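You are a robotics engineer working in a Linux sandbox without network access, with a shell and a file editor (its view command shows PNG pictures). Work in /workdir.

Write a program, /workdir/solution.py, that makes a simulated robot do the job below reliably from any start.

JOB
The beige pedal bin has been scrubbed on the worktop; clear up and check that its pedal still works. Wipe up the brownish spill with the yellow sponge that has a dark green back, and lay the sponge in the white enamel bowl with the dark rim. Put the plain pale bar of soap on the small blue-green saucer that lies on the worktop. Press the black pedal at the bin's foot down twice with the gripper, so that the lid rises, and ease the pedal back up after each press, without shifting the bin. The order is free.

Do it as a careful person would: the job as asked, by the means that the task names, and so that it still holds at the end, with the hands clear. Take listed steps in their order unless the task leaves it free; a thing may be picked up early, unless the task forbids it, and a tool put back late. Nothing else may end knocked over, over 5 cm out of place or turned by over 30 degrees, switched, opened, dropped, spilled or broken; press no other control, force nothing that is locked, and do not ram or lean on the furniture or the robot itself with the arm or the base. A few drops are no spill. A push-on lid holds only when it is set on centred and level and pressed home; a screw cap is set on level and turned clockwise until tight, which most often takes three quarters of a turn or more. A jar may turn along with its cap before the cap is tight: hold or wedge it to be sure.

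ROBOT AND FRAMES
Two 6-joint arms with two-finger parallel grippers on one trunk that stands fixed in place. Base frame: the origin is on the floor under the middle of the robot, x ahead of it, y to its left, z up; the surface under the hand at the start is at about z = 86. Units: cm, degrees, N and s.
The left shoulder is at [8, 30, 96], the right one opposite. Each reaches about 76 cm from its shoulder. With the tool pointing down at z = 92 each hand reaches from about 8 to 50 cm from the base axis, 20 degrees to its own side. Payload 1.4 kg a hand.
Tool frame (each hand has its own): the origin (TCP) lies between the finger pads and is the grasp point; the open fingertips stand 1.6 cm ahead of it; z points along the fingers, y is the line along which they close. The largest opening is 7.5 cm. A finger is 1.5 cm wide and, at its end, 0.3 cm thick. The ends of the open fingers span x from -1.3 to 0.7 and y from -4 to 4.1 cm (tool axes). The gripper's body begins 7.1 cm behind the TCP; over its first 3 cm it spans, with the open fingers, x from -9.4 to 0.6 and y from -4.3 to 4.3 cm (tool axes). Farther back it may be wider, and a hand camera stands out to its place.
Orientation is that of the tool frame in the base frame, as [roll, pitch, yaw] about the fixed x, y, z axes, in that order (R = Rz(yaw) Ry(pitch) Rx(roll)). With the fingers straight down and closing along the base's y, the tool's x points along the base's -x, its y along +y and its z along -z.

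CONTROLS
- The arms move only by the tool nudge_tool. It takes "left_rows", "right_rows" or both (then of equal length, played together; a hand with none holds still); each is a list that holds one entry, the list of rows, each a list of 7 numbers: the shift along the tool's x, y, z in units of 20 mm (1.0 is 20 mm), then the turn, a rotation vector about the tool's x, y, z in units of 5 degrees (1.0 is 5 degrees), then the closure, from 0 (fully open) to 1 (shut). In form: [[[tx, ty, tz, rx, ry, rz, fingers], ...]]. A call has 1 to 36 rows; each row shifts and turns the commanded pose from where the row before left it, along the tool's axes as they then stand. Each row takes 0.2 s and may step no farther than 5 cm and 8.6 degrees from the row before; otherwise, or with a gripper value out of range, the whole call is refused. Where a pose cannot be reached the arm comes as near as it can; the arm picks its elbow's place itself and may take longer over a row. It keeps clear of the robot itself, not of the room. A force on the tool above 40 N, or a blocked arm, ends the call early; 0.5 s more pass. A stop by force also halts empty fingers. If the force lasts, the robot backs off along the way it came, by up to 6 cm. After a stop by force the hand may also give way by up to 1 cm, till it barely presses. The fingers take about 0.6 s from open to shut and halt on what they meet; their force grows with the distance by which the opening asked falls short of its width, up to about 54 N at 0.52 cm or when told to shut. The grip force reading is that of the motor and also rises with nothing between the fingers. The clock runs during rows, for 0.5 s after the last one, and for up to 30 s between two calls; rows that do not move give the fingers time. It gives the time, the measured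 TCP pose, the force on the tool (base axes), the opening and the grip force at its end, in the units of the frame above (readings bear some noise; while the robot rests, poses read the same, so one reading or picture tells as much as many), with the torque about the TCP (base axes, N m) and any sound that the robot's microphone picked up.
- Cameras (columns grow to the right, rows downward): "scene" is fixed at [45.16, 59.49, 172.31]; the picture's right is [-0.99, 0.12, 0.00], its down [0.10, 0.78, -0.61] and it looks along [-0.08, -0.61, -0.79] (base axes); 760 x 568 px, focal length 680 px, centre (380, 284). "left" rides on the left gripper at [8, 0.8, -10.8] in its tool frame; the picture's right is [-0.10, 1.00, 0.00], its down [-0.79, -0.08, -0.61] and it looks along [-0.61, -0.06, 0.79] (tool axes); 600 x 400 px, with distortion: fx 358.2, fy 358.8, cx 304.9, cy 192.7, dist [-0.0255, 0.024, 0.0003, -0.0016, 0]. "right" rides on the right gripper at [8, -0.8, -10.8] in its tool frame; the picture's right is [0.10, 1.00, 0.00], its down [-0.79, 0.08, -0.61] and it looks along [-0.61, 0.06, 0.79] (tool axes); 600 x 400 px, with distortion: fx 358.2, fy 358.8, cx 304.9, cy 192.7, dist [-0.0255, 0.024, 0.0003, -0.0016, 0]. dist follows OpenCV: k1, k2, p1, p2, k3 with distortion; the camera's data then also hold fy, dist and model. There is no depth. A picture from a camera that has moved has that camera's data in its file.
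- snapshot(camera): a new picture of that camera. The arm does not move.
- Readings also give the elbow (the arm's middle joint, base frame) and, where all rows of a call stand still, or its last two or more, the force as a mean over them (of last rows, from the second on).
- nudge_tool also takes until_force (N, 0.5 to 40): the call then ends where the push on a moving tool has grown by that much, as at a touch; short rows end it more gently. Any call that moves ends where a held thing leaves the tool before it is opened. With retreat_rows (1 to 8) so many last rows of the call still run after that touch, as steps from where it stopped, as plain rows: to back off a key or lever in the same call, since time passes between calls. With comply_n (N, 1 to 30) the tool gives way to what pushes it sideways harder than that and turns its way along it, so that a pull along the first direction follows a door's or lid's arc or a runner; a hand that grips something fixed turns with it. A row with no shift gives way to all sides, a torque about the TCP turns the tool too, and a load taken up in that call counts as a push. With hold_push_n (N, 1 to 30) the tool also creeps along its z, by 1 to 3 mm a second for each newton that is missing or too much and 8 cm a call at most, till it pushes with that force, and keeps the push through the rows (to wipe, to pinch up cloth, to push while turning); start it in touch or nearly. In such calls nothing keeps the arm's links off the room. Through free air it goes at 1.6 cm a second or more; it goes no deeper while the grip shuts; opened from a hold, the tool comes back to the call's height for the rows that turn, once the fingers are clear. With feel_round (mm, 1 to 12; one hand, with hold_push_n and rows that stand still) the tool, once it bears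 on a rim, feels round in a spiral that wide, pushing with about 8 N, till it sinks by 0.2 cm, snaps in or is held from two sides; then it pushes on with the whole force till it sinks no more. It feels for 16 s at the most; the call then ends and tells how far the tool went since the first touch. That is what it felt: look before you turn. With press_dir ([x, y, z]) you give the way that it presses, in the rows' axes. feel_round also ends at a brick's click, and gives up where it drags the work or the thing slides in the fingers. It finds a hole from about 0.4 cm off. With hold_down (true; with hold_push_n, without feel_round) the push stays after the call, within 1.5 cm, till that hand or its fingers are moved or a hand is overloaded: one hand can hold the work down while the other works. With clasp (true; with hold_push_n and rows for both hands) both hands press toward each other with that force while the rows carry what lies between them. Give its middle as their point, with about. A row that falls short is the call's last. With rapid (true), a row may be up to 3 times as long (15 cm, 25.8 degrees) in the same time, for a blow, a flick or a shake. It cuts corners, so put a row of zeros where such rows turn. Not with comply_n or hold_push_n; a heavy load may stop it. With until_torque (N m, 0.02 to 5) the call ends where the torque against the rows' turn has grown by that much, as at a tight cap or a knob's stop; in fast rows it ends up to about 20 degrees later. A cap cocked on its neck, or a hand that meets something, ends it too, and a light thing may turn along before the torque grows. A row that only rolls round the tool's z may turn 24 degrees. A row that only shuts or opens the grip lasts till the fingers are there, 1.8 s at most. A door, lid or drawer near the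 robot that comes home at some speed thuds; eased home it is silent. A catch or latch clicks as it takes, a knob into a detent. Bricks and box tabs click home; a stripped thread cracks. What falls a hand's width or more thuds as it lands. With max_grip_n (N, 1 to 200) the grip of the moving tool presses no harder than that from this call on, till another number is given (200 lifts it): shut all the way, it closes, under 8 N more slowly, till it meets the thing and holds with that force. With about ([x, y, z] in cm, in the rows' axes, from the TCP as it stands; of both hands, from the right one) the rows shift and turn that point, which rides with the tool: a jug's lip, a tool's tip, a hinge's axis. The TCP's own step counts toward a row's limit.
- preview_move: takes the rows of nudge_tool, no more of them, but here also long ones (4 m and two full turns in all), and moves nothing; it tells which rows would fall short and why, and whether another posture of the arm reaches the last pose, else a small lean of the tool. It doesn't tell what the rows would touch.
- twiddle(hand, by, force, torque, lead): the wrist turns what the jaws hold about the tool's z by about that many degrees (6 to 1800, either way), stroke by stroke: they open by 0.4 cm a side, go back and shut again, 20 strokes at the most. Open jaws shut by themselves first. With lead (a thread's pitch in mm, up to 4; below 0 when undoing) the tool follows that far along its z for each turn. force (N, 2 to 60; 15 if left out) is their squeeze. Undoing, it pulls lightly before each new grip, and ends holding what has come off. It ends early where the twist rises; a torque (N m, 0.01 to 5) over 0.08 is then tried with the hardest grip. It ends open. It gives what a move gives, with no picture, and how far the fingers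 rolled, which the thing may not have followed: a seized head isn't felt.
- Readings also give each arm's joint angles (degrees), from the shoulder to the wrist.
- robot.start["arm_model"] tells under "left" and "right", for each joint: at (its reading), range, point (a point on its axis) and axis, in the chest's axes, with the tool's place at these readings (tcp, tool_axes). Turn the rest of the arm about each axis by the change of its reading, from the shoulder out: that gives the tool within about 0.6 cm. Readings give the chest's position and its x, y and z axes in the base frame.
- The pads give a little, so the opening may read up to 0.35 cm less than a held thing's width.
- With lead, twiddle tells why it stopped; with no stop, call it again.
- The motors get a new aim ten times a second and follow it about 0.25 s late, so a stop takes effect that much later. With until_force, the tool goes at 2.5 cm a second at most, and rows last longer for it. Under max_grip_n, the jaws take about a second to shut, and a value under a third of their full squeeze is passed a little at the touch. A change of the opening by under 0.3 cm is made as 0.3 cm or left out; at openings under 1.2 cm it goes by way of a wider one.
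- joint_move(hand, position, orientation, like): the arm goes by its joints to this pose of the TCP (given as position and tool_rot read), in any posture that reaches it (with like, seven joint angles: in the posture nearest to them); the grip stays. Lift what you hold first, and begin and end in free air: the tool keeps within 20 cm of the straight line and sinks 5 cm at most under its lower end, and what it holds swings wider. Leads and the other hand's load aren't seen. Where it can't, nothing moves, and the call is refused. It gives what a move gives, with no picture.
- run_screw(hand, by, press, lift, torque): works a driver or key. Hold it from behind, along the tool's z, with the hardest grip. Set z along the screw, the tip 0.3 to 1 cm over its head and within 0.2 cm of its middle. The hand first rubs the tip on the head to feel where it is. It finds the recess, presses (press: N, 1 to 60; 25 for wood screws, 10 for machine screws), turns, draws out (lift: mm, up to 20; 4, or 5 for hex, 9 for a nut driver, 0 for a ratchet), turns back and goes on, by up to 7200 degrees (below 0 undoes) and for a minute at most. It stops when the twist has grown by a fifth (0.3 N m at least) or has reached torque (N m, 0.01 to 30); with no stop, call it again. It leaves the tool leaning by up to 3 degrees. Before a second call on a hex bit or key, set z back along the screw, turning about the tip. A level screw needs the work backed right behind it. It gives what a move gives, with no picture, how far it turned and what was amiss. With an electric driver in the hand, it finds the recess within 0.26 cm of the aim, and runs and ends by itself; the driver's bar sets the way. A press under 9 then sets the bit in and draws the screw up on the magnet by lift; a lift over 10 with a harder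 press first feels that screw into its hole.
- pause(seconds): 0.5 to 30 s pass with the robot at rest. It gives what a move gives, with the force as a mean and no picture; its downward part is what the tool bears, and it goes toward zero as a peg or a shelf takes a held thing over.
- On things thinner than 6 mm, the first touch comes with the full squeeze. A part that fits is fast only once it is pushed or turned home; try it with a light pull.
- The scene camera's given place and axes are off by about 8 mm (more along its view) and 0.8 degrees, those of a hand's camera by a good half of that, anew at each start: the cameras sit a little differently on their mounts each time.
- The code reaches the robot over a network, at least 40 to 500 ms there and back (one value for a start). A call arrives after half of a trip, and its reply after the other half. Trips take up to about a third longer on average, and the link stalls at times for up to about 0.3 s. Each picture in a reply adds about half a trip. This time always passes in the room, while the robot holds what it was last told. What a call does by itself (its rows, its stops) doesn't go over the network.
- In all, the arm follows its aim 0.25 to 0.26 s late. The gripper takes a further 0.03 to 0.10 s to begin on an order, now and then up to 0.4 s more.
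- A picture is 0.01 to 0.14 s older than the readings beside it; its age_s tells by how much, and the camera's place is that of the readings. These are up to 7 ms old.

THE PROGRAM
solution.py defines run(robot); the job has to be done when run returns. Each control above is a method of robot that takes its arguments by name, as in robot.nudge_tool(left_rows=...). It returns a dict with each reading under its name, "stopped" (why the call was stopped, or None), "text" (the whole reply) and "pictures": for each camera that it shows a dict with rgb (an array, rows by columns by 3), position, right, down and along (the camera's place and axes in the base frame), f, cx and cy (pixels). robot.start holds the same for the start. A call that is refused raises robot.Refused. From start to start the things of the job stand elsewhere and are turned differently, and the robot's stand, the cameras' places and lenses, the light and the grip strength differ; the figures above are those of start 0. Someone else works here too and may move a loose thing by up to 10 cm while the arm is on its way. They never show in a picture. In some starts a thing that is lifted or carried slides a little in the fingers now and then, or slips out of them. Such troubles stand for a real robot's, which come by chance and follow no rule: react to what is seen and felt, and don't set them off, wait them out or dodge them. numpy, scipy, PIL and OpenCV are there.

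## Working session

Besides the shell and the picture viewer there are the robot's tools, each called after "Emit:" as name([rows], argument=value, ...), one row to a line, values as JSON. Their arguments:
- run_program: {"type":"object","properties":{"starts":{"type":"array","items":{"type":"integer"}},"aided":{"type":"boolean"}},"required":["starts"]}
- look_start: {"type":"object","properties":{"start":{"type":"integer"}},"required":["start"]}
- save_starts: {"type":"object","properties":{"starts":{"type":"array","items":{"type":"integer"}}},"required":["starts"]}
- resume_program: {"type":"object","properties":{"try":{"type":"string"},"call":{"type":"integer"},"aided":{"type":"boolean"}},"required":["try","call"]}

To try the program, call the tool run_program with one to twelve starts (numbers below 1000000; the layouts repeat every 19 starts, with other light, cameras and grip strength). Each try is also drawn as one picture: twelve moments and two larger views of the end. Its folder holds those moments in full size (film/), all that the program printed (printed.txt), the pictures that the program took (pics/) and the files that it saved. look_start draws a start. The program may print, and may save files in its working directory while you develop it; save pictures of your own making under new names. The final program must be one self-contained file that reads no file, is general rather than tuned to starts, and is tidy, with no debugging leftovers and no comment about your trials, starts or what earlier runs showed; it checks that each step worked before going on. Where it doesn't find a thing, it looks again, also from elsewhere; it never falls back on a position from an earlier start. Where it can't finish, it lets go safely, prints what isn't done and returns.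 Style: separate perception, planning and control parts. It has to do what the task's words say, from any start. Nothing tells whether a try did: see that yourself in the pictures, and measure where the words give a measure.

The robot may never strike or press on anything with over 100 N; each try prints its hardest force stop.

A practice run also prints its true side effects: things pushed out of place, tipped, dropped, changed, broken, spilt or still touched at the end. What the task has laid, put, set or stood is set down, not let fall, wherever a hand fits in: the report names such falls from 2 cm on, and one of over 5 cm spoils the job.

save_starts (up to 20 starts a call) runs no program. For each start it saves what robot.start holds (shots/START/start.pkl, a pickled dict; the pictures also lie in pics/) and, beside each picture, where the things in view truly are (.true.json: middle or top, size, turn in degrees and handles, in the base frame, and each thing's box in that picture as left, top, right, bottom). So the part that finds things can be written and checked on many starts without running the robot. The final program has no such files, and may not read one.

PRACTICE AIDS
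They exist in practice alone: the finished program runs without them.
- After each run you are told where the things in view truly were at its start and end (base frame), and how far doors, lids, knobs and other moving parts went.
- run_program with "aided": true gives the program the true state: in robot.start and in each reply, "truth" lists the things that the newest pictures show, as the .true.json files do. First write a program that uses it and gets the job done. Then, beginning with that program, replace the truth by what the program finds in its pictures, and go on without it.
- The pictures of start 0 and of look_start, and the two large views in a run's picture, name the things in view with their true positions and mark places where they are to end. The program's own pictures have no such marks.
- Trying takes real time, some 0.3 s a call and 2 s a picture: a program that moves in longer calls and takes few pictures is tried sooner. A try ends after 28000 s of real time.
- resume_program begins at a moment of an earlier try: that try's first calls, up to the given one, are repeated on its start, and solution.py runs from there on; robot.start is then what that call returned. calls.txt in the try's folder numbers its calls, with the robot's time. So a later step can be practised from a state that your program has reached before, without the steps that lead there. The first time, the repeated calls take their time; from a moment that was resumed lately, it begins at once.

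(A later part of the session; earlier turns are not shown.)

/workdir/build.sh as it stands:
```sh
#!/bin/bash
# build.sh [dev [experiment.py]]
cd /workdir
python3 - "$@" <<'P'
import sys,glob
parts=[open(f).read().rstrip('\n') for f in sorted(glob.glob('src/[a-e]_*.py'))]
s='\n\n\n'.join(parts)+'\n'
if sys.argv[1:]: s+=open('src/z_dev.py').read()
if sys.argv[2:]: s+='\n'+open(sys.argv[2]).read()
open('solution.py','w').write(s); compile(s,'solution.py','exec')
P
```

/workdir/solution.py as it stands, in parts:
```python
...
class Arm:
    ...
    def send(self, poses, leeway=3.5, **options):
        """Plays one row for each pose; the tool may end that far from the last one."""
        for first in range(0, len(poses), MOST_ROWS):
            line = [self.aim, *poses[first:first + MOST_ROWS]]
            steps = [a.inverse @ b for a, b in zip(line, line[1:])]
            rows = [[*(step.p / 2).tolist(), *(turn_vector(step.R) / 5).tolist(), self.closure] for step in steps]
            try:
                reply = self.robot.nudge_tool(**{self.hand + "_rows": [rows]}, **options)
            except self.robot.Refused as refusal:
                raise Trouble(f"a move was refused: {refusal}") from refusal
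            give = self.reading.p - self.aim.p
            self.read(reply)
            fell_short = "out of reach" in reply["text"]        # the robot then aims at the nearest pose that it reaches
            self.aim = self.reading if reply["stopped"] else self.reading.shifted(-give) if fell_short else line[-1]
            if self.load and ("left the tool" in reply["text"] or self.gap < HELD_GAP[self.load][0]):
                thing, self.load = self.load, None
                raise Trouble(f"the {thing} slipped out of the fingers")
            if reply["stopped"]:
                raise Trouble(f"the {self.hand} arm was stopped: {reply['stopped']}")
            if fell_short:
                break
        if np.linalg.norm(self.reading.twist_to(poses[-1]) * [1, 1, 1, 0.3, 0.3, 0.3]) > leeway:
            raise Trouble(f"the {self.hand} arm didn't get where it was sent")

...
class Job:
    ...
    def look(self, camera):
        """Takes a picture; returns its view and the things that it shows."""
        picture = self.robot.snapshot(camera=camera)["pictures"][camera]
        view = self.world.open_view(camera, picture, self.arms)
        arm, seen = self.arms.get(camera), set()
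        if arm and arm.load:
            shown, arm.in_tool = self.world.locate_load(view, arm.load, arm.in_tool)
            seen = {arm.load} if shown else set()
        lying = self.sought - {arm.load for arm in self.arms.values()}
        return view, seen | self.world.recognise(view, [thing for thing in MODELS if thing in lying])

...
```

```bash
cd /workdir; for r in runs/038_*; do echo $r; grep XX $r/log.txt | cut -c1-200; done
```

```text
runs/038_start10
 46.5 XX Press(hand='left', bearing=0, lean=24, side=1)
 92.8 XX up4  3.0 2.6/27.7 1.6/17.0 0.9/9.4 0.7/7.6 | 0.0/-0.0 | -0.0/-0.0 -0.0/-0.0
138.6 XX dn4  3.9 3.1 2.4/24.9 0.5/5.1 | -0.0/-0.0T | -0.0/-0.0 -0.0/-0.0
182.7 XX up7  3.0 2.7/28.2 1.6/16.3 0.8/8.3 0.5/5.2 | 0.0/-0.0T | -0.0/-0.0 -0.0/-0.0
224.9 XX dn7  3.9 3.2 2.3/23.6 0.4/4.7 | -0.0/-0.0 | -0.0/-0.0 -0.0/-0.0
271.5 XX up4s  3.2 2.7/28.5 1.8/18.4 0.7/7.2 0.5/4.9 | 0.0/-0.0 | -0.0/-0.0 -0.0/-0.0
317.2 XX up4  3.1 2.8/29.3 1.8/18.5 0.8/8.3 0.7/7.8 | 0.0/-0.0T | -0.0/-0.0 -0.0/-0.0
363.3 XX dn4  3.6 2.9/30.4 2.0/21.2 0.5/5.1 | -0.0/-0.0T | -0.0/-0.0 -0.0/-0.0
408.1 XX up7  3.0 2.6/27.8 1.6/16.3 0.7/7.3 0.6/6.3 0.3/3.6 | 0.0/-0.0 | -0.0/-0.0 -0.0/-0.0
451.6 XX dn7  3.7 3.0 2.1/21.6 0.1/1.4 | -0.0/-0.0T | -0.0/-0.0 -0.0/-0.0
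499.4 XX up4s  3.1 2.7/28.2 1.5/16.2 0.8/8.8 0.6/6.5 0.5/5.2 | 0.0/-0.0 | -0.0/-0.0 -0.0/-0.0
runs/038_start13
 43.4 XX Press(hand='left', bearing=0, lean=-24, side=-1)
 91.2 XX up4  3.3 2.9 1.9/20.0 1.0/10.5 0.7/7.7 | 0.0/-0.0 | -0.0/-0.0 -0.0/-0.0
139.2 XX dn4  4.0 3.4 2.4/25.0 0.9/9.3 0.3/2.8 | -0.0/-0.0 | -0.0/-0.0 -0.0/-0.0
185.1 XX up7  3.2 2.9 1.7/18.3 0.9/9.3 0.7/7.7 0.5/5.6 | 0.0/-0.0 | 0.0/-0.0 -0.0/-0.0
230.7 XX dn7  4.1 3.2 2.4/24.8 1.2/12.2 0.0/-0.0T | -0.0/-0.0 | -0.0/-0.0 -0.0/-0.0
279.8 XX up4s  3.2 2.9 1.7/18.0 0.9/9.4 0.6/6.3 0.4/4.1 | 0.0/-0.0 | -0.0/-0.0 -0.0/-0.0
327.4 XX up4  3.1 2.7/28.7 1.8/18.7 0.9/9.1 0.7/7.6 | 0.0/-0.0 | -0.0/-0.0 -0.0/-0.0
375.0 XX dn4  4.4 3.4 2.4/24.7 1.2/12.2 0.4/4.1 | -0.0/-0.0T | -0.0/-0.0 -0.0/-0.0
421.5 XX up7  3.1 2.6/27.7 1.6/16.4 0.8/8.2 0.6/6.7 0.5/5.3 | 0.0/-0.0 | -0.0/-0.0 -0.0/-0.0
466.5 XX dn7  3.9 3.2 2.2/22.9 0.7/6.9 0.1/1.3 | -0.0/-0.0 | -0.0/-0.0 -0.0/-0.0
514.0 XX up4s  3.3 2.9 1.9/19.5 0.9/9.3 0.5/4.9 | 0.0/-0.0 | 0.0/-0.0 -0.0/-0.0
runs/038_start16
 53.6 XX Press(hand='left', bearing=0, lean=24, side=1)
106.4 XX up4  3.0 2.6/27.1 1.5/15.5 0.9/9.0 0.7/7.4 | 0.0/-0.0 | -0.0/-0.0 -0.0/-0.0
156.9 XX dn4  3.7 3.0 2.2/22.8 0.4/4.6 | -0.0/-0.0 | -0.0/-0.0 -0.0/-0.0
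206.2 XX up7  3.0 2.5/26.6 1.4/14.9 0.8/8.2 0.5/5.5 | 0.0/-0.0 | -0.0/-0.0 -0.0/-0.0
252.8 XX dn7  3.6 2.8/29.8 1.8/19.1 0.3/3.7 | -0.0/-0.0T | -0.0/-0.0 -0.0/-0.0
304.3 XX up4s  3.0 2.7/28.3 1.6/16.5 0.8/8.0 0.5/4.9 | 0.0/-0.0 | -0.0/-0.0 -0.0/-0.0
355.9 XX up4  2.8/29.6 2.5/26.7 1.4/15.2 1.0/10.1 0.7/7.6 | 0.0/-0.0 | -0.0/-0.0 -0.0/-0.0
407.6 XX dn4  3.7 2.9 2.1/22.2 0.3/3.0 | -0.0/-0.0 | -0.0/-0.0 -0.0/-0.0
456.4 XX up7  3.0 2.7/28.0 1.6/16.5 0.7/7.1 0.6/6.2 0.4/4.4 | 0.0/-0.0 | -0.0/-0.0 -0.0/-0.0
503.6 XX dn7  3.9 3.2 2.2/23.2 0.3/3.4 | -0.0/-0.0T | -0.0/-0.0 -0.0/-0.0
557.1 XX up4s  2.9 2.6/27.8 1.5/16.2 0.8/8.4 0.6/6.5 0.4/3.8 | 0.0/-0.0 | -0.0/-0.0 -0.0/-0.0
runs/038_start17
 46.2 XX Press(hand='left', bearing=0, lean=24, side=1)
 93.6 XX up4  3.2 2.9 1.8/18.4 0.9/9.9 0.8/8.6 0.6/5.8 | 0.0/-0.0 | -0.0/-0.0 -0.0/-0.0
140.8 XX dn4  4.4 3.6 2.5/26.5 1.3/13.2 0.2/2.6 | -0.0/-0.0T | -0.0/-0.0 -0.0/-0.0
184.7 XX up7  3.4 3.1 2.0/20.9 0.9/9.3 0.7/7.1 0.5/5.0 | 0.0/-0.0T | 0.0/-0.0 -0.0/-0.0
228.3 XX dn7  4.3 3.7 2.6/27.6 1.0/10.9 0.2/2.4 | -0.0/-0.0T | -0.0/-0.0 -0.0/-0.0
276.4 XX up4s  3.3 2.9 1.9/19.7 0.8/8.7 0.6/6.4 0.4/4.4 | 0.0/-0.0T | 0.0/-0.0 -0.0/-0.0
323.4 XX up4  3.2 2.8/29.6 1.9/19.5 0.9/9.4 0.7/7.8 | 0.0/-0.0 | -0.0/-0.0 -0.0/-0.0
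370.4 XX dn4  4.3 3.5 2.4/25.6 1.2/12.6 0.4/3.9 | -0.0/-0.0 | -0.0/-0.0 -0.0/-0.0
416.1 XX up7  3.2 2.9 1.8/18.4 0.8/7.9 0.6/6.7 0.5/5.5 | 0.0/-0.0T | -0.0/-0.0 -0.0/-0.0
460.2 XX dn7  4.3 3.7 2.7/28.4 1.2/12.1 0.1/1.0 | -0.0/-0.0 | -0.0/-0.0 -0.0/-0.0
507.7 XX up4s  3.1 2.8/29.3 1.8/18.8 0.8/8.1 0.5/5.5 | 0.0/-0.0 | -0.0/-0.0 -0.0/-0.0
runs/038_start18
 44.3 XX Press(hand='left', bearing=0, lean=-24, side=-1)
 91.6 XX up4  2.4/24.7 1.9/19.9 1.0/10.9 0.7/7.4 | 0.0/-0.0T | -0.0/-0.0 -0.0/-0.0
137.1 XX dn4  1.9/20.4 1.0/10.3 0.8/8.9 0.7/7.2 | 0.0/-0.0 | -0.0/-0.0 -0.0/-0.0
180.5 XX up7  2.4/25.3 2.0/21.1 0.9/9.8 0.6/6.1 0.4/4.2 | 0.0/-0.0T | -0.0/-0.0 -0.0/-0.0
223.6 XX dn7  2.6/27.3 1.8/18.8 1.0/10.5 0.6/5.8 0.3/3.2 | 0.0/-0.0T | -0.0/-0.0 -0.0/-0.0
269.0 XX up4s  2.4/25.3 2.0/21.4 1.0/10.7 0.5/5.7 | 0.0/-0.0 | 0.0/-0.0 -0.0/-0.0
315.5 XX up4  2.5/26.3 2.2/22.8 1.1/11.0 0.8/8.1 0.5/5.7 | 0.0/-0.0 | -0.0/-0.0 -0.0/-0.0
360.4 XX dn4  2.1/21.8 1.2/12.1 0.8/8.9 0.7/7.1 | 0.0/-0.0 | -0.0/-0.0 -0.0/-0.0
404.6 XX up7  2.5/26.3 2.0/21.4 1.0/10.0 0.6/6.3 0.4/3.8 | 0.0/-0.0 | -0.0/-0.0 -0.0/-0.0
452.4 XX dn7  2.0/21.0 1.2/12.6 0.7/7.7 0.6/6.0 0.4/4.3 | 0.1/1.0 0.0/-0.0 | -0.0/-0.0 -0.0/-0.0
499.9 XX up4s  2.3/24.2 1.8/18.9 0.9/9.5 0.6/6.2 0.3/3.4 | 0.0/-0.0T | -0.0/-0.0 -0.0/-0.0
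runs/038_start2
 47.2 XX Press(hand='left', bearing=0, lean=-24, side=-1)
 96.6 XX up4  2.8/28.9 2.3/24.3 1.3/13.7 0.8/8.7 0.7/7.0 | -0.0/-0.0T | -0.0/-0.0 -0.0/-0.0
143.4 XX dn4  2.4/25.0 1.2/12.9 1.0/10.4 0.8/8.0 0.6/6.0 | 0.0/-0.0T | -0.0/-0.0 -0.0/-0.0
189.2 XX up7  2.8/29.4 2.4/24.9 1.3/13.6 0.8/7.9 0.5/4.9 | 0.0/-0.0 | -0.0/-0.0 -0.0/-0.0
237.0 XX dn7  2.0/21.0 0.9/9.4 0.8/8.9 0.6/5.8 0.4/3.8 | 0.5/5.6 0.0/-0.0 | -0.0/-0.0 -0.0/-0.0
285.8 XX up4s  2.7/28.6 2.3/23.7 1.2/13.1 0.7/7.2 0.5/5.3 | 0.0/-0.0 | -0.0/-0.0 -0.0/-0.0
334.2 XX up4  2.7/28.6 2.3/24.4 1.3/13.4 0.8/8.3 0.6/6.4 | -0.0/-0.0 | -0.0/-0.0 -0.0/-0.0
384.9 XX dn4  1.6/17.0 0.7/7.1 | 0.7/7.2 0.0/-0.0 | -0.0/-0.0 -0.0/-0.0
431.1 XX up7  2.5/25.7 2.1/21.7 1.0/10.7 0.7/6.9 0.4/4.5 | 0.0/-0.0 | -0.0/-0.0 -0.0/-0.0
478.0 XX dn7  1.6/16.4 0.7/7.1 0.5/4.8 | 0.9/9.8 0.0/-0.0T | -0.0/-0.0 -0.0/-0.0
528.5 XX up4s  2.4/25.1 2.1/21.5 1.0/10.7 0.6/6.3 0.3/3.6 | 0.0/-0.0 | -0.0/-0.0 -0.0/-0.0
```

```bash
cd /workdir && ./build.sh && cmp solution.py tmp/final_037.py && echo same
```

```text
same
```

Emit:
run_program(starts=[212,213,214,215,216,217,218,1000,1003,1005,1007,1012])

```text
start 212: the program ran to its end; ended at 266 s after 163 calls; force stops 0; side effects: none; picture: runs/039_start212/film.png
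truly, at the start (base frame, cm): sponge middle [38.7, -20.5, 87.6]; corn basin middle [79.0, -24.7, 88.8], turned 128.0 degrees; olive soap bar middle [47.9, -5.1, 87.7], turned -118.0 degrees; saucer middle [61.3, -4.3, 86.6], turned 86.0 degrees; pedal middle [55.0, 20.0, 89.9], turned to -0.0 degrees (shut 0.0, open 6.0); towel drawer middle [55.5, -19.4, 70.9], slid to 0.0 (shut 0.0, open 35.1); utensil drawer middle [55.4, 28.7, 70.8], slid to 0.0 (shut 0.0, open 35.1); odds drawer middle [55.5, -65.0, 70.8], slid to 0.0 (shut 0.0, open 35.1)
truly, at the end (base frame, cm): sponge middle [77.9, -24.2, 88.8]; corn basin middle [78.8, -24.5, 88.8], turned 129.0 degrees; olive soap bar middle [61.1, -3.8, 88.8], turned -154.0 degrees; saucer middle [61.3, -4.3, 86.6], turned 86.0 degrees; pedal middle [55.0, 20.0, 89.9], turned to -0.0 degrees (shut 0.0, open 6.0); garlic middle [55.0, -50.0, 88.1], turned -90.0 degrees
truly, parts that move: pedal turns from 0 (shut) to 6 (open) degrees: -0 at the start, -0 to 6.5 on the way, -0 at the end; towel drawer slides from 0 (shut) to 351 (open) mm: 0 at the start, 0 to 0 on the way, 0 at the end; utensil drawer slides from 0 (shut) to 351 (open) mm: 0 at the start, 0 to 0 on the way, 0 at the end; odds drawer slides from 0 (shut) to 351 (open) mm: 0 at the start, 0 to 0 on the way, 0 at the end; pedal bin lid turns from 0 (shut) to 94 (open) degrees: -0 at the start, -0 to 31.5 on the way, -0 at the end

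start 213: the program ran to its end; ended at 302 s after 162 calls; force stops 0; side effects: none; picture: runs/039_start213/film.png
truly, at the start (base frame, cm): sponge middle [42.6, -28.9, 87.6]; corn basin middle [65.9, -11.1, 88.8], turned 83.0 degrees; olive soap bar middle [45.6, 6.2, 87.7], turned -156.0 degrees; saucer middle [67.0, 7.0, 86.6], turned -89.0 degrees; pedal middle [55.0, 30.0, 89.9], turned to -0.0 degrees (shut 0.0, open 6.0); utensil drawer middle [55.4, 38.7, 70.8], slid to 0.0 (shut 0.0, open 35.1); garlic middle [55.0, -40.0, 88.1], turned -90.0 degrees; odds drawer middle [55.5, -55.0, 70.8], slid to 0.0 (shut 0.0, open 35.1); pedal bin middle [70.0, 30.0, 103.2], turned -90.0 degrees
truly, at the end (base frame, cm): sponge middle [66.0, -11.0, 88.5]; corn basin middle [66.1, -11.0, 88.8], turned 83.0 degrees; olive soap bar middle [66.6, 7.3, 88.8], turned 160.0 degrees; saucer middle [67.0, 7.0, 86.6], turned -89.0 degrees; pedal middle [55.0, 30.0, 89.9], turned to -0.0 degrees (shut 0.0, open 6.0); garlic middle [55.0, -40.0, 88.1], turned -90.0 degrees
truly, parts that move: pedal turns from 0 (shut) to 6 (open) degrees: -0 at the start, -0 to 6.5 on the way, -0 at the end; utensil drawer slides from 0 (shut) to 351 (open) mm: 0 at the start, 0 to 0 on the way, 0 at the end; odds drawer slides from 0 (shut) to 351 (open) mm: 0 at the start, 0 to 0 on the way, 0 at the end; pedal bin lid turns from 0 (shut) to 94 (open) degrees: -0 at the start, -0 to 26.7 on the way, -0 at the end; towel drawer slides from 0 (shut) to 351 (open) mm: 0 at the start, 0 to 0 on the way, 0 at the end

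start 214: the program ran to its end; ended at 313 s after 161 calls; force stops 0; side effects: none; picture: runs/039_start214/film.png
truly, at the start (base frame, cm): sponge middle [45.9, -31.5, 87.6]; corn basin middle [69.4, -19.2, 88.8], turned 72.0 degrees; olive soap bar middle [48.7, 3.6, 87.7], turned -1.0 degrees; saucer middle [61.6, 1.3, 86.6], turned -175.0 degrees; pedal middle [55.0, 25.0, 89.9], turned to -0.0 degrees (shut 0.0, open 6.0); garlic middle [55.0, -45.0, 88.1], turned -90.0 degrees; towel drawer middle [55.5, -14.4, 70.9], slid to 0.0 (shut 0.0, open 35.1); utensil drawer middle [55.4, 33.7, 70.8], slid to 0.0 (shut 0.0, open 35.1); odds drawer middle [55.5, -60.0, 70.8], slid to 0.0 (shut 0.0, open 35.1)
truly, at the end (base frame, cm): sponge middle [69.3, -19.0, 88.5]; corn basin middle [69.3, -19.1, 88.8], turned 73.0 degrees; olive soap bar middle [61.8, 1.3, 88.8], turned -27.0 degrees; saucer middle [61.6, 1.3, 86.6], turned -175.0 degrees; pedal middle [55.0, 25.0, 89.9], turned to -0.0 degrees (shut 0.0, open 6.0); garlic middle [55.0, -45.0, 88.1], turned -90.0 degrees
truly, parts that move: pedal turns from 0 (shut) to 6 (open) degrees: -0 at the start, -0 to 6.5 on the way, -0 at the end; towel drawer slides from 0 (shut) to 351 (open) mm: 0 at the start, 0 to 0 on the way, 0 at the end; utensil drawer slides from 0 (shut) to 351 (open) mm: 0 at the start, 0 to 0 on the way, 0 at the end; odds drawer slides from 0 (shut) to 351 (open) mm: 0 at the start, 0 to 0 on the way, 0 at the end; pedal bin lid turns from 0 (shut) to 94 (open) degrees: -0 at the start, -0 to 31.6 on the way, 18.5 at the end

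start 215: the program ran to its end; ended at 342 s after 216 calls; force stops 1, the hardest at 40 N; side effects: none; picture: runs/039_start215/film.png
truly, at the start (base frame, cm): sponge middle [39.3, -3.2, 87.6]; corn basin middle [64.9, -11.2, 88.8], turned -9.0 degrees; olive soap bar middle [46.0, 19.2, 87.7], turned 97.0 degrees; saucer middle [73.7, 18.5, 86.6], turned -150.0 degrees; pedal middle [50.0, 45.0, 89.9], turned to -0.0 degrees (shut 0.0, open 6.0); garlic middle [50.0, -25.0, 88.1], turned -90.0 degrees; odds drawer middle [50.5, -40.0, 70.8], slid to 0.0 (shut 0.0, open 35.1); pedal bin middle [65.0, 45.0, 103.2], turned -90.0 degrees; utensil drawer middle [50.4, 53.7, 70.8], slid to 0.0 (shut 0.0, open 35.1); towel drawer middle [50.5, 5.6, 70.9], slid to 0.0 (shut 0.0, open 35.1); amber glass coaster middle [78.0, -45.5, 87.2], turned -90.0 degrees; filter jug middle [73.0, -58.9, 98.3], turned -90.0 degrees; pedal bin lid middle [64.9, 45.0, 122.3], turned to -0.0 degrees (shut 0.0, open 94.0)
truly, at the end (base frame, cm): sponge middle [64.5, -11.8, 88.7]; corn basin middle [64.9, -11.2, 88.8], turned -9.0 degrees; olive soap bar middle [73.4, 18.4, 88.8], turned 169.0 degrees; saucer middle [73.7, 18.5, 86.6], turned -149.0 degrees; pedal middle [50.0, 45.0, 89.9], turned to -0.0 degrees (shut 0.0, open 6.0)
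truly, parts that move: pedal turns from 0 (shut) to 6 (open) degrees: -0 at the start, -0 to 6.5 on the way, -0 at the end; odds drawer slides from 0 (shut) to 351 (open) mm: 0 at the start, 0 to 0 on the way, 0 at the end; utensil drawer slides from 0 (shut) to 351 (open) mm: 0 at the start, 0 to 0 on the way, 0 at the end; towel drawer slides from 0 (shut) to 351 (open) mm: 0 at the start, 0 to 0 on the way, 0 at the end; pedal bin lid turns from 0 (shut) to 94 (open) degrees: -0 at the start, -0 to 29.6 on the way, 29.6 at the end

start 216: the program ran to its end; ended at 269 s after 163 calls; force stops 0; side effects: none; picture: runs/039_start216/film.png
truly, at the start (base frame, cm): sponge middle [40.3, -25.1, 87.6]; corn basin middle [74.0, -18.3, 88.8], turned -83.0 degrees; olive soap bar middle [39.3, 0.3, 87.7], turned -49.0 degrees; saucer middle [65.9, 3.1, 86.6], turned -107.0 degrees; pedal middle [55.0, 30.0, 89.9], turned to -0.0 degrees (shut 0.0, open 6.0); utensil drawer middle [55.4, 38.7, 70.8], slid to 0.0 (shut 0.0, open 35.1); garlic middle [55.0, -40.0, 88.1], turned -90.0 degrees; pedal bin middle [70.0, 30.0, 103.2], turned -90.0 degrees; towel drawer middle [55.5, -9.4, 70.9], slid to 0.0 (shut 0.0, open 35.1); odds drawer middle [55.5, -55.0, 70.8], slid to 0.0 (shut 0.0, open 35.1)
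truly, at the end (base frame, cm): sponge middle [73.4, -18.6, 88.5]; corn basin middle [73.2, -18.6, 88.8], turned -84.0 degrees; olive soap bar middle [65.7, 3.1, 88.8], turned -24.0 degrees; saucer middle [65.9, 3.1, 86.6], turned -107.0 degrees; pedal middle [55.0, 30.0, 89.9], turned to -0.0 degrees (shut 0.0, open 6.0); garlic middle [55.0, -40.0, 88.1], turned -90.0 degrees
truly, parts that move: pedal turns from 0 (shut) to 6 (open) degrees: -0 at the start, -0 to 6.5 on the way, -0 at the end; utensil drawer slides from 0 (shut) to 351 (open) mm: 0 at the start, 0 to 0 on the way, 0 at the end; towel drawer slides from 0 (shut) to 351 (open) mm: 0 at the start, 0 to 0 on the way, 0 at the end; odds drawer slides from 0 (shut) to 351 (open) mm: 0 at the start, 0 to 0 on the way, 0 at the end; pedal bin lid turns from 0 (shut) to 94 (open) degrees: -0 at the start, -0 to 34.3 on the way, 34.3 at the end

start 217: the program ran to its end; ended at 268 s after 161 calls; force stops 0; side effects: none; picture: runs/039_start217/film.png
truly, at the start (base frame, cm): sponge middle [41.7, -38.8, 87.6]; corn basin middle [71.0, -35.8, 88.8], turned 62.0 degrees; olive soap bar middle [51.5, -6.0, 87.7], turned 64.0 degrees; saucer middle [69.1, -9.0, 86.6], turned 3.0 degrees; pedal middle [50.0, 15.0, 89.9], turned to -0.0 degrees (shut 0.0, open 6.0); utensil drawer middle [50.4, 23.7, 70.8], slid to 0.0 (shut 0.0, open 35.1); garlic middle [50.0, -55.0, 88.1], turned -90.0 degrees; pedal bin middle [65.0, 15.0, 103.2], turned -90.0 degrees; odds drawer middle [50.5, -70.0, 70.8], slid to 0.0 (shut 0.0, open 35.1); pedal bin lid middle [64.9, 15.0, 122.3], turned to -0.0 degrees (shut 0.0, open 94.0)
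truly, at the end (base frame, cm): sponge middle [71.0, -35.5, 88.6]; corn basin middle [71.0, -35.7, 88.8], turned 63.0 degrees; olive soap bar middle [69.3, -8.5, 88.8], turned 19.0 degrees; saucer middle [69.1, -9.0, 86.6], turned 3.0 degrees; pedal middle [50.0, 15.0, 89.9], turned to -0.0 degrees (shut 0.0, open 6.0); garlic middle [50.0, -55.0, 88.1], turned -90.0 degrees
truly, parts that move: pedal turns from 0 (shut) to 6 (open) degrees: -0 at the start, -0 to 6.5 on the way, -0 at the end; utensil drawer slides from 0 (shut) to 351 (open) mm: 0 at the start, 0 to 0 on the way, 0 at the end; odds drawer slides from 0 (shut) to 351 (open) mm: 0 at the start, 0 to 0 on the way, 0 at the end; pedal bin lid turns from 0 (shut) to 94 (open) degrees: -0 at the start, -0 to 33.7 on the way, 20.2 at the end; towel drawer slides from 0 (shut) to 351 (open) mm: 0 at the start, 0 to 0 on the way, 0 at the end

start 218: the program ran to its end; ended at 284 s after 160 calls; force stops 0; side effects: none; picture: runs/039_start218/film.png
truly, at the start (base frame, cm): sponge middle [39.9, -21.7, 87.6]; corn basin middle [68.6, -17.7, 88.8], turned -156.0 degrees; olive soap bar middle [41.5, 7.2, 87.7], turned -138.0 degrees; saucer middle [60.3, 9.2, 86.6], turned 3.0 degrees; pedal middle [55.0, 30.0, 89.9], turned to -0.0 degrees (shut 0.0, open 6.0); utensil drawer middle [55.4, 38.7, 70.8], slid to 0.0 (shut 0.0, open 35.1); garlic middle [55.0, -40.0, 88.1], turned -90.0 degrees; pedal bin middle [70.0, 30.0, 103.2], turned -90.0 degrees; towel drawer middle [55.5, -9.4, 70.9], slid to 0.0 (shut 0.0, open 35.1); odds drawer middle [55.5, -55.0, 70.8], slid to 0.0 (shut 0.0, open 35.1)
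truly, at the end (base frame, cm): sponge middle [68.5, -17.5, 88.6]; corn basin middle [68.7, -17.7, 88.8], turned -156.0 degrees; olive soap bar middle [59.8, 9.6, 88.8], turned 159.0 degrees; saucer middle [60.3, 9.2, 86.6], turned 3.0 degrees; pedal middle [55.0, 30.0, 89.9], turned to -0.0 degrees (shut 0.0, open 6.0); garlic middle [55.0, -40.0, 88.1], turned -90.0 degrees
truly, parts that move: pedal turns from 0 (shut) to 6 (open) degrees: -0 at the start, -0 to 6.5 on the way, -0 at the end; utensil drawer slides from 0 (shut) to 351 (open) mm: 0 at the start, 0 to 0 on the way, 0 at the end; towel drawer slides from 0 (shut) to 351 (open) mm: 0 at the start, 0 to 0 on the way, 0 at the end; odds drawer slides from 0 (shut) to 351 (open) mm: 0 at the start, 0 to 0 on the way, 0 at the end; pedal bin lid turns from 0 (shut) to 94 (open) degrees: -0 at the start, -0 to 33.3 on the way, 33.3 at the end

start 1000: the program ran to its end; ended at 288 s after 158 calls; force stops 0; side effects: none; picture: runs/039_start1000/film.png
truly, at the start (base frame, cm): sponge middle [45.6, -18.9, 87.6]; corn basin middle [65.3, -21.9, 88.8], turned 119.0 degrees; olive soap bar middle [45.0, 13.7, 87.7], turned -70.0 degrees; saucer middle [67.9, 8.2, 86.6], turned 178.0 degrees; pedal middle [50.0, 35.0, 89.9], turned to -0.0 degrees (shut 0.0, open 6.0); garlic middle [50.0, -35.0, 88.1], turned -90.0 degrees; utensil drawer middle [50.4, 43.7, 70.8], slid to 0.0 (shut 0.0, open 35.1); towel drawer middle [50.5, -4.4, 70.9], slid to 0.0 (shut 0.0, open 35.1); pedal bin middle [65.0, 35.0, 103.2], turned -90.0 degrees
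truly, at the end (base frame, cm): sponge middle [64.9, -21.7, 88.6]; corn basin middle [65.3, -21.9, 88.8], turned 119.0 degrees; olive soap bar middle [68.1, 8.5, 88.8], turned -20.0 degrees; saucer middle [67.9, 8.2, 86.6], turned 178.0 degrees; pedal middle [50.0, 35.0, 89.9], turned to -0.0 degrees (shut 0.0, open 6.0); garlic middle [50.0, -35.0, 88.1], turned -90.0 degrees
truly, parts that move: pedal turns from 0 (shut) to 6 (open) degrees: -0 at the start, -0 to 6.5 on the way, -0 at the end; utensil drawer slides from 0 (shut) to 351 (open) mm: 0 at the start, 0 to 0 on the way, 0 at the end; towel drawer slides from 0 (shut) to 351 (open) mm: 0 at the start, 0 to 0 on the way, 0 at the end; pedal bin lid turns from 0 (shut) to 94 (open) degrees: -0 at the start, -0 to 26.5 on the way, -0 at the end; odds drawer slides from 0 (shut) to 351 (open) mm: 0 at the start, 0 to 0 on the way, 0 at the end

start 1003: the program ran to its end; ended at 287 s after 160 calls; force stops 0; side effects: none; picture: runs/039_start1003/film.png
truly, at the start (base frame, cm): sponge middle [45.4, -25.3, 87.6]; corn basin middle [67.5, -19.6, 88.8], turned 165.0 degrees; olive soap bar middle [35.8, 14.7, 87.7], turned -37.0 degrees; saucer middle [70.2, 6.1, 86.6], turned 150.0 degrees; pedal middle [50.0, 35.0, 89.9], turned to -0.0 degrees (shut 0.0, open 6.0); garlic middle [50.0, -35.0, 88.1], turned -90.0 degrees; utensil drawer middle [50.4, 43.7, 70.8], slid to 0.0 (shut 0.0, open 35.1); odds drawer middle [50.5, -50.0, 70.8], slid to 0.0 (shut 0.0, open 35.1); pedal bin middle [65.0, 35.0, 103.2], turned -90.0 degrees; towel drawer middle [50.5, -4.4, 70.9], slid to 0.0 (shut 0.0, open 35.1)
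truly, at the end (base frame, cm): sponge middle [67.5, -19.6, 88.5]; corn basin middle [67.5, -19.6, 88.8], turned 164.0 degrees; olive soap bar middle [70.1, 6.0, 88.8], turned -20.0 degrees; saucer middle [70.2, 6.1, 86.6], turned 150.0 degrees; pedal middle [50.0, 35.0, 89.9], turned to -0.0 degrees (shut 0.0, open 6.0); garlic middle [50.0, -35.0, 88.1], turned -90.0 degrees
truly, parts that move: pedal turns from 0 (shut) to 6 (open) degrees: -0 at the start, -0 to 6.5 on the way, -0 at the end; utensil drawer slides from 0 (shut) to 351 (open) mm: 0 at the start, 0 to 0 on the way, 0 at the end; odds drawer slides from 0 (shut) to 351 (open) mm: 0 at the start, 0 to 0 on the way, 0 at the end; towel drawer slides from 0 (shut) to 351 (open) mm: 0 at the start, 0 to 0 on the way, 0 at the end; pedal bin lid turns from 0 (shut) to 94 (open) degrees: -0 at the start, -0 to 28.4 on the way, -0 at the end

start 1005: the program ran to its end; ended at 262 s after 162 calls; force stops 0; side effects: none; picture: runs/039_start1005/film.png
truly, at the start (base frame, cm): sponge middle [49.9, -28.5, 87.6]; corn basin middle [69.3, -27.2, 88.8], turned -74.0 degrees; olive soap bar middle [50.8, 4.5, 87.7], turned -5.0 degrees; saucer middle [67.4, 4.1, 86.6], turned 171.0 degrees; pedal middle [55.0, 30.0, 89.9], turned to -0.0 degrees (shut 0.0, open 6.0); utensil drawer middle [55.4, 38.7, 70.8], slid to 0.0 (shut 0.0, open 35.1); garlic middle [55.0, -40.0, 88.1], turned -90.0 degrees; odds drawer middle [55.5, -55.0, 70.8], slid to 0.0 (shut 0.0, open 35.1); pedal bin middle [70.0, 30.0, 103.2], turned -90.0 degrees
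truly, at the end (base frame, cm): sponge middle [69.2, -27.1, 88.6]; corn basin middle [69.3, -27.2, 88.8], turned -74.0 degrees; olive soap bar middle [68.1, 3.7, 88.8], turned -23.0 degrees; saucer middle [67.4, 4.1, 86.6], turned 171.0 degrees; pedal middle [55.0, 30.0, 89.9], turned to -0.0 degrees (shut 0.0, open 6.0); garlic middle [55.0, -40.0, 88.1], turned -90.0 degrees
truly, parts that move: pedal turns from 0 (shut) to 6 (open) degrees: -0 at the start, -0 to 6.5 on the way, -0 at the end; utensil drawer slides from 0 (shut) to 351 (open) mm: 0 at the start, 0 to 0 on the way, 0 at the end; odds drawer slides from 0 (shut) to 351 (open) mm: 0 at the start, 0 to 0 on the way, 0 at the end; pedal bin lid turns from 0 (shut) to 94 (open) degrees: -0 at the start, -0 to 21.6 on the way, 18.7 at the end; towel drawer slides from 0 (shut) to 351 (open) mm: 0 at the start, 0 to 0 on the way, 0 at the end

start 1007: the program ran to its end; ended at 298 s after 159 calls; force stops 0; side effects: none; picture: runs/039_start1007/film.png
truly, at the start (base frame, cm): sponge middle [39.4, -17.9, 87.6]; corn basin middle [68.3, -24.9, 88.8], turned -4.0 degrees; olive soap bar middle [34.8, 9.3, 87.7], turned 176.0 degrees; saucer middle [57.6, 2.6, 86.6], turned 4.0 degrees; pedal middle [50.0, 30.0, 89.9], turned to -0.0 degrees (shut 0.0, open 6.0); garlic middle [50.0, -40.0, 88.1], turned -90.0 degrees; utensil drawer middle [50.4, 38.7, 70.8], slid to 0.0 (shut 0.0, open 35.1); towel drawer middle [50.5, -9.4, 70.9], slid to 0.0 (shut 0.0, open 35.1); odds drawer middle [50.5, -55.0, 70.8], slid to 0.0 (shut 0.0, open 35.1); pedal bin middle [65.0, 30.0, 103.2], turned -90.0 degrees
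truly, at the end (base frame, cm): sponge middle [68.3, -24.7, 88.6]; corn basin middle [68.3, -24.9, 88.8], turned -4.0 degrees; olive soap bar middle [57.3, 3.0, 88.8], turned 153.0 degrees; saucer middle [57.6, 2.6, 86.6], turned 3.0 degrees; pedal middle [50.0, 30.0, 89.9], turned to -0.0 degrees (shut 0.0, open 6.0); garlic middle [50.0, -40.0, 88.1], turned -90.0 degrees
truly, parts that move: pedal turns from 0 (shut) to 6 (open) degrees: -0 at the start, -0 to 6.5 on the way, -0 at the end; utensil drawer slides from 0 (shut) to 351 (open) mm: 0 at the start, 0 to 0 on the way, 0 at the end; towel drawer slides from 0 (shut) to 351 (open) mm: 0 at the start, 0 to 0 on the way, 0 at the end; odds drawer slides from 0 (shut) to 351 (open) mm: 0 at the start, 0 to 0 on the way, 0 at the end; pedal bin lid turns from 0 (shut) to 94 (open) degrees: -0 at the start, -0 to 25 on the way, 24.6 at the end

start 1012: the program ran to its end; ended at 275 s after 162 calls; force stops 0; side effects: none; picture: runs/039_start1012/film.png
truly, at the start (base frame, cm): sponge middle [46.8, -30.9, 87.6]; corn basin middle [69.4, -19.2, 88.8], turned 72.0 degrees; olive soap bar middle [48.7, 3.6, 87.7], turned -1.0 degrees; saucer middle [61.6, 1.3, 86.6], turned -175.0 degrees; pedal middle [55.0, 25.0, 89.9], turned to -0.0 degrees (shut 0.0, open 6.0); garlic middle [55.0, -45.0, 88.1], turned -90.0 degrees; towel drawer middle [55.5, -14.4, 70.9], slid to 0.0 (shut 0.0, open 35.1); utensil drawer middle [55.4, 33.7, 70.8], slid to 0.0 (shut 0.0, open 35.1); odds drawer middle [55.5, -60.0, 70.8], slid to 0.0 (shut 0.0, open 35.1)
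truly, at the end (base frame, cm): sponge middle [69.4, -19.2, 88.5]; corn basin middle [69.2, -19.2, 88.8], turned 72.0 degrees; olive soap bar middle [61.7, 1.5, 88.8], turned -27.0 degrees; saucer middle [61.6, 1.3, 86.6], turned -175.0 degrees; pedal middle [55.0, 25.0, 89.9], turned to -0.0 degrees (shut 0.0, open 6.0); garlic middle [55.0, -45.0, 88.1], turned -90.0 degrees
truly, parts that move: pedal turns from 0 (shut) to 6 (open) degrees: -0 at the start, -0 to 6.5 on the way, -0 at the end; towel drawer slides from 0 (shut) to 351 (open) mm: 0 at the start, 0 to 0 on the way, 0 at the end; utensil drawer slides from 0 (shut) to 351 (open) mm: 0 at the start, 0 to 0 on the way, 0 at the end; odds drawer slides from 0 (shut) to 351 (open) mm: 0 at the start, 0 to 0 on the way, 0 at the end; pedal bin lid turns from 0 (shut) to 94 (open) degrees: -0 at the start, -0 to 28.8 on the way, -0 at the end
```

```bash
cd /workdir; cmp solution.py tmp/final_037.py && echo same; cat runs/039_*/printed.txt; python3 tmp/ends.py 'runs/039_*' && cp tmp/v.png tmp/v1.png; cat runs/039_start215/calls.txt | cut -c1-160 | awk '{printf "%s | ", $0} END {print ""}' | sed 's/nudge_tool/n/g; s/snapshot/S/g'; ls runs/039_start215/pics/*.png | xargs -n1 basename | tr '\n' ' '
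```

```text
same
1 1.3 s n | 2 2.9 s n | 3 3.8 s n | 4 5.4 s n | 5 8.8 s n | 6 12.2 s n | 7 12.4 s S | 8 18.4 s n | 9 18.6 s S | 10 20.6 s n | 11 20.7 s S | 12 23.1 s n | 13 23.2 s S | 14 26.1 s n | 15 31.0 s n | 16 31.1 s S | 17 33.2 s n | 18 33.4 s S | 19 35.6 s n | 20 35.8 s S | 21 40.7 s n | 22 47.8 s n | 23 47.9 s S | 24 49.7 s n | 25 50.8 s n | 26 50.9 s S | 27 51.9 s n | 28 52.0 s S | 29 53.4 s n | 30 54.4 s n | 31 56.4 s n | 32 58.7 s n | 33 58.8 s S | 34 59.8 s joint_move | 35 60.8 s n | 36 61.0 s S | 37 62.4 s n | 38 63.6 s n | 39 64.4 s n | 40 65.2 s n | 41 66.0 s n | 42 66.8 s n | 43 68.7 s n | 44 71.3 s n | 45 71.4 s S | 46 72.4 s joint_move | 47 74.0 s n | 48 74.1 s S | 49 75.7 s n | 50 76.9 s n | 51 77.1 s S | 52 78.5 s n | 53 79.7 s n | 54 81.5 s n | 55 83.7 s n | 56 83.8 s S | 57 84.2 s S | 58 88.1 s n | 59 88.2 s S | 60 88.6 s S | 61 90.2 s n | 62 91.5 s n | 63 92.3 s n | 64 93.1 s n | 65 93.9 s n | 66 94.7 s n | 67 95.5 s n | 68 96.3 s n | 69 97.7 s n | 70 100.6 s n | 71 100.7 s S | 72 103.5 s n | 73 103.6 s S | 74 106.8 s n | 75 107.0 s S | 76 109.0 s n | 77 110.2 s n | 78 110.3 s S | 79 111.3 s n | 80 111.4 s S | 81 112.5 s n | 82 113.5 s n | 83 116.0 s n | 84 117.8 s n | 85 117.9 s S | 86 120.9 s n | 87 121.0 s S | 88 122.4 s n | 89 123.7 s n | 90 124.5 s n | 91 125.3 s n | 92 126.1 s n | 93 126.9 s n | 94 127.8 s n | 95 128.6 s n | 96 129.4 s n | 97 134.0 s n | 98 135.3 s n | 99 139.9 s n | 100 141.1 s n | 101 142.7 s n | 102 144.1 s n | 103 146.8 s n | 104 146.9 s S | 105 149.2 s n | 106 149.3 s S | 107 154.9 s n | 108 160.6 s n | 109 160.9 s S | 110 162.4 s n | 111 163.4 s n | 112 163.6 s S | 113 164.9 s n | 114 166.1 s n | 115 168.8 s n | 116 171.1 s n | 117 171.2 s S | 118 171.5 s S | 119 176.2 s n | 120 176.3 s S | 121 176.6 s S | 122 178.1 s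 n | 123 180.3 s n | 124 181.1 s n | 125 181.9 s n | 126 182.7 s n | 127 184.1 s n | 128 187.0 s n | 129 187.1 s S | 130 189.5 s n | 131 189.6 s S | 132 194.2 s n | 133 197.3 s n | 134 197.4 s S | 135 198.5 s n | 136 199.6 s n | 137 200.6 s n | 138 201.4 s n | 139 202.2 s n | 140 203.0 s n | 141 203.1 s S | 142 204.9 s n | 143 205.7 s n | 144 206.5 s n | 145 207.3 s n | 146 208.2 s n | 147 209.0 s n | 148 209.8 s n | 149 210.7 s n | 150 211.6 s n | 151 212.4 s n | 152 212.5 s S | 153 213.9 s n | 154 221.8 s n | 155 229.6 s n | 156 237.3 s n | 157 239.6 s n | 158 240.4 s joint_move | 159 241.6 s n | 160 244.3 s n | 161 244.4 s S | 162 245.3 s joint_move | 163 247.4 s n | 164 247.5 s S | 165 248.7 s n | 166 249.7 s n | 167 250.5 s n | 168 251.3 s n | 169 252.2 s n | 170 253.0 s n | 171 253.8 s n | 172 253.9 s S | 173 255.8 s n | 174 256.6 s n | 175 257.4 s n | 176 258.2 s n | 177 259.1 s n | 178 259.9 s n | 179 260.7 s n | 180 261.5 s n | 181 262.3 s n | 182 263.1 s n | 183 263.3 s S | 184 264.7 s n | 185 272.6 s n | 186 280.4 s n | 187 288.0 s n | 188 290.4 s n | 189 293.0 s n | 190 293.1 s S | 191 294.3 s n | 192 295.3 s n | 193 296.4 s n | 194 297.3 s n | 195 298.1 s n | 196 298.9 s n | 197 299.8 s n | 198 299.9 s S | 199 301.7 s n | 200 302.5 s n | 201 303.4 s n | 202 304.2 s n | 203 305.1 s n | 204 305.9 s n | 205 306.7 s n | 206 307.5 s n | 207 308.3 s n | 208 309.1 s n | 209 309.2 s S | 210 310.7 s n | 211 318.5 s n | 212 326.3 s n | 213 333.9 s n | 214 336.4 s n | 215 339.2 s n | 216 342.2 s n | 
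000_left.png 000_right.png 000_scene.png 009_scene.png 012_left.png 014_left.png 016_left.png 020_right.png 023_right.png 025_right.png 030_left.png 033_left.png 035_left.png 042_left.png 045_left.png 056_left.png 059_left.png 063_left.png 069_left.png 070_scene.png 072_left.png 073_scene.png 086_left.png 088_left.png 091_left.png 094_left.png 096_left.png 102_left.png 105_left.png 125_left.png 127_left.png 131_right.png 135_right.png 140_right.png 141_scene.png 143_right.png 144_scene.png 153_right.png 155_right.png 159_left.png 166_scene.png 177_scene.png 188_left.png 191_left.png 199_scene.png 210_scene.png 218_left.png 227_scene.png 238_scene.png 
```

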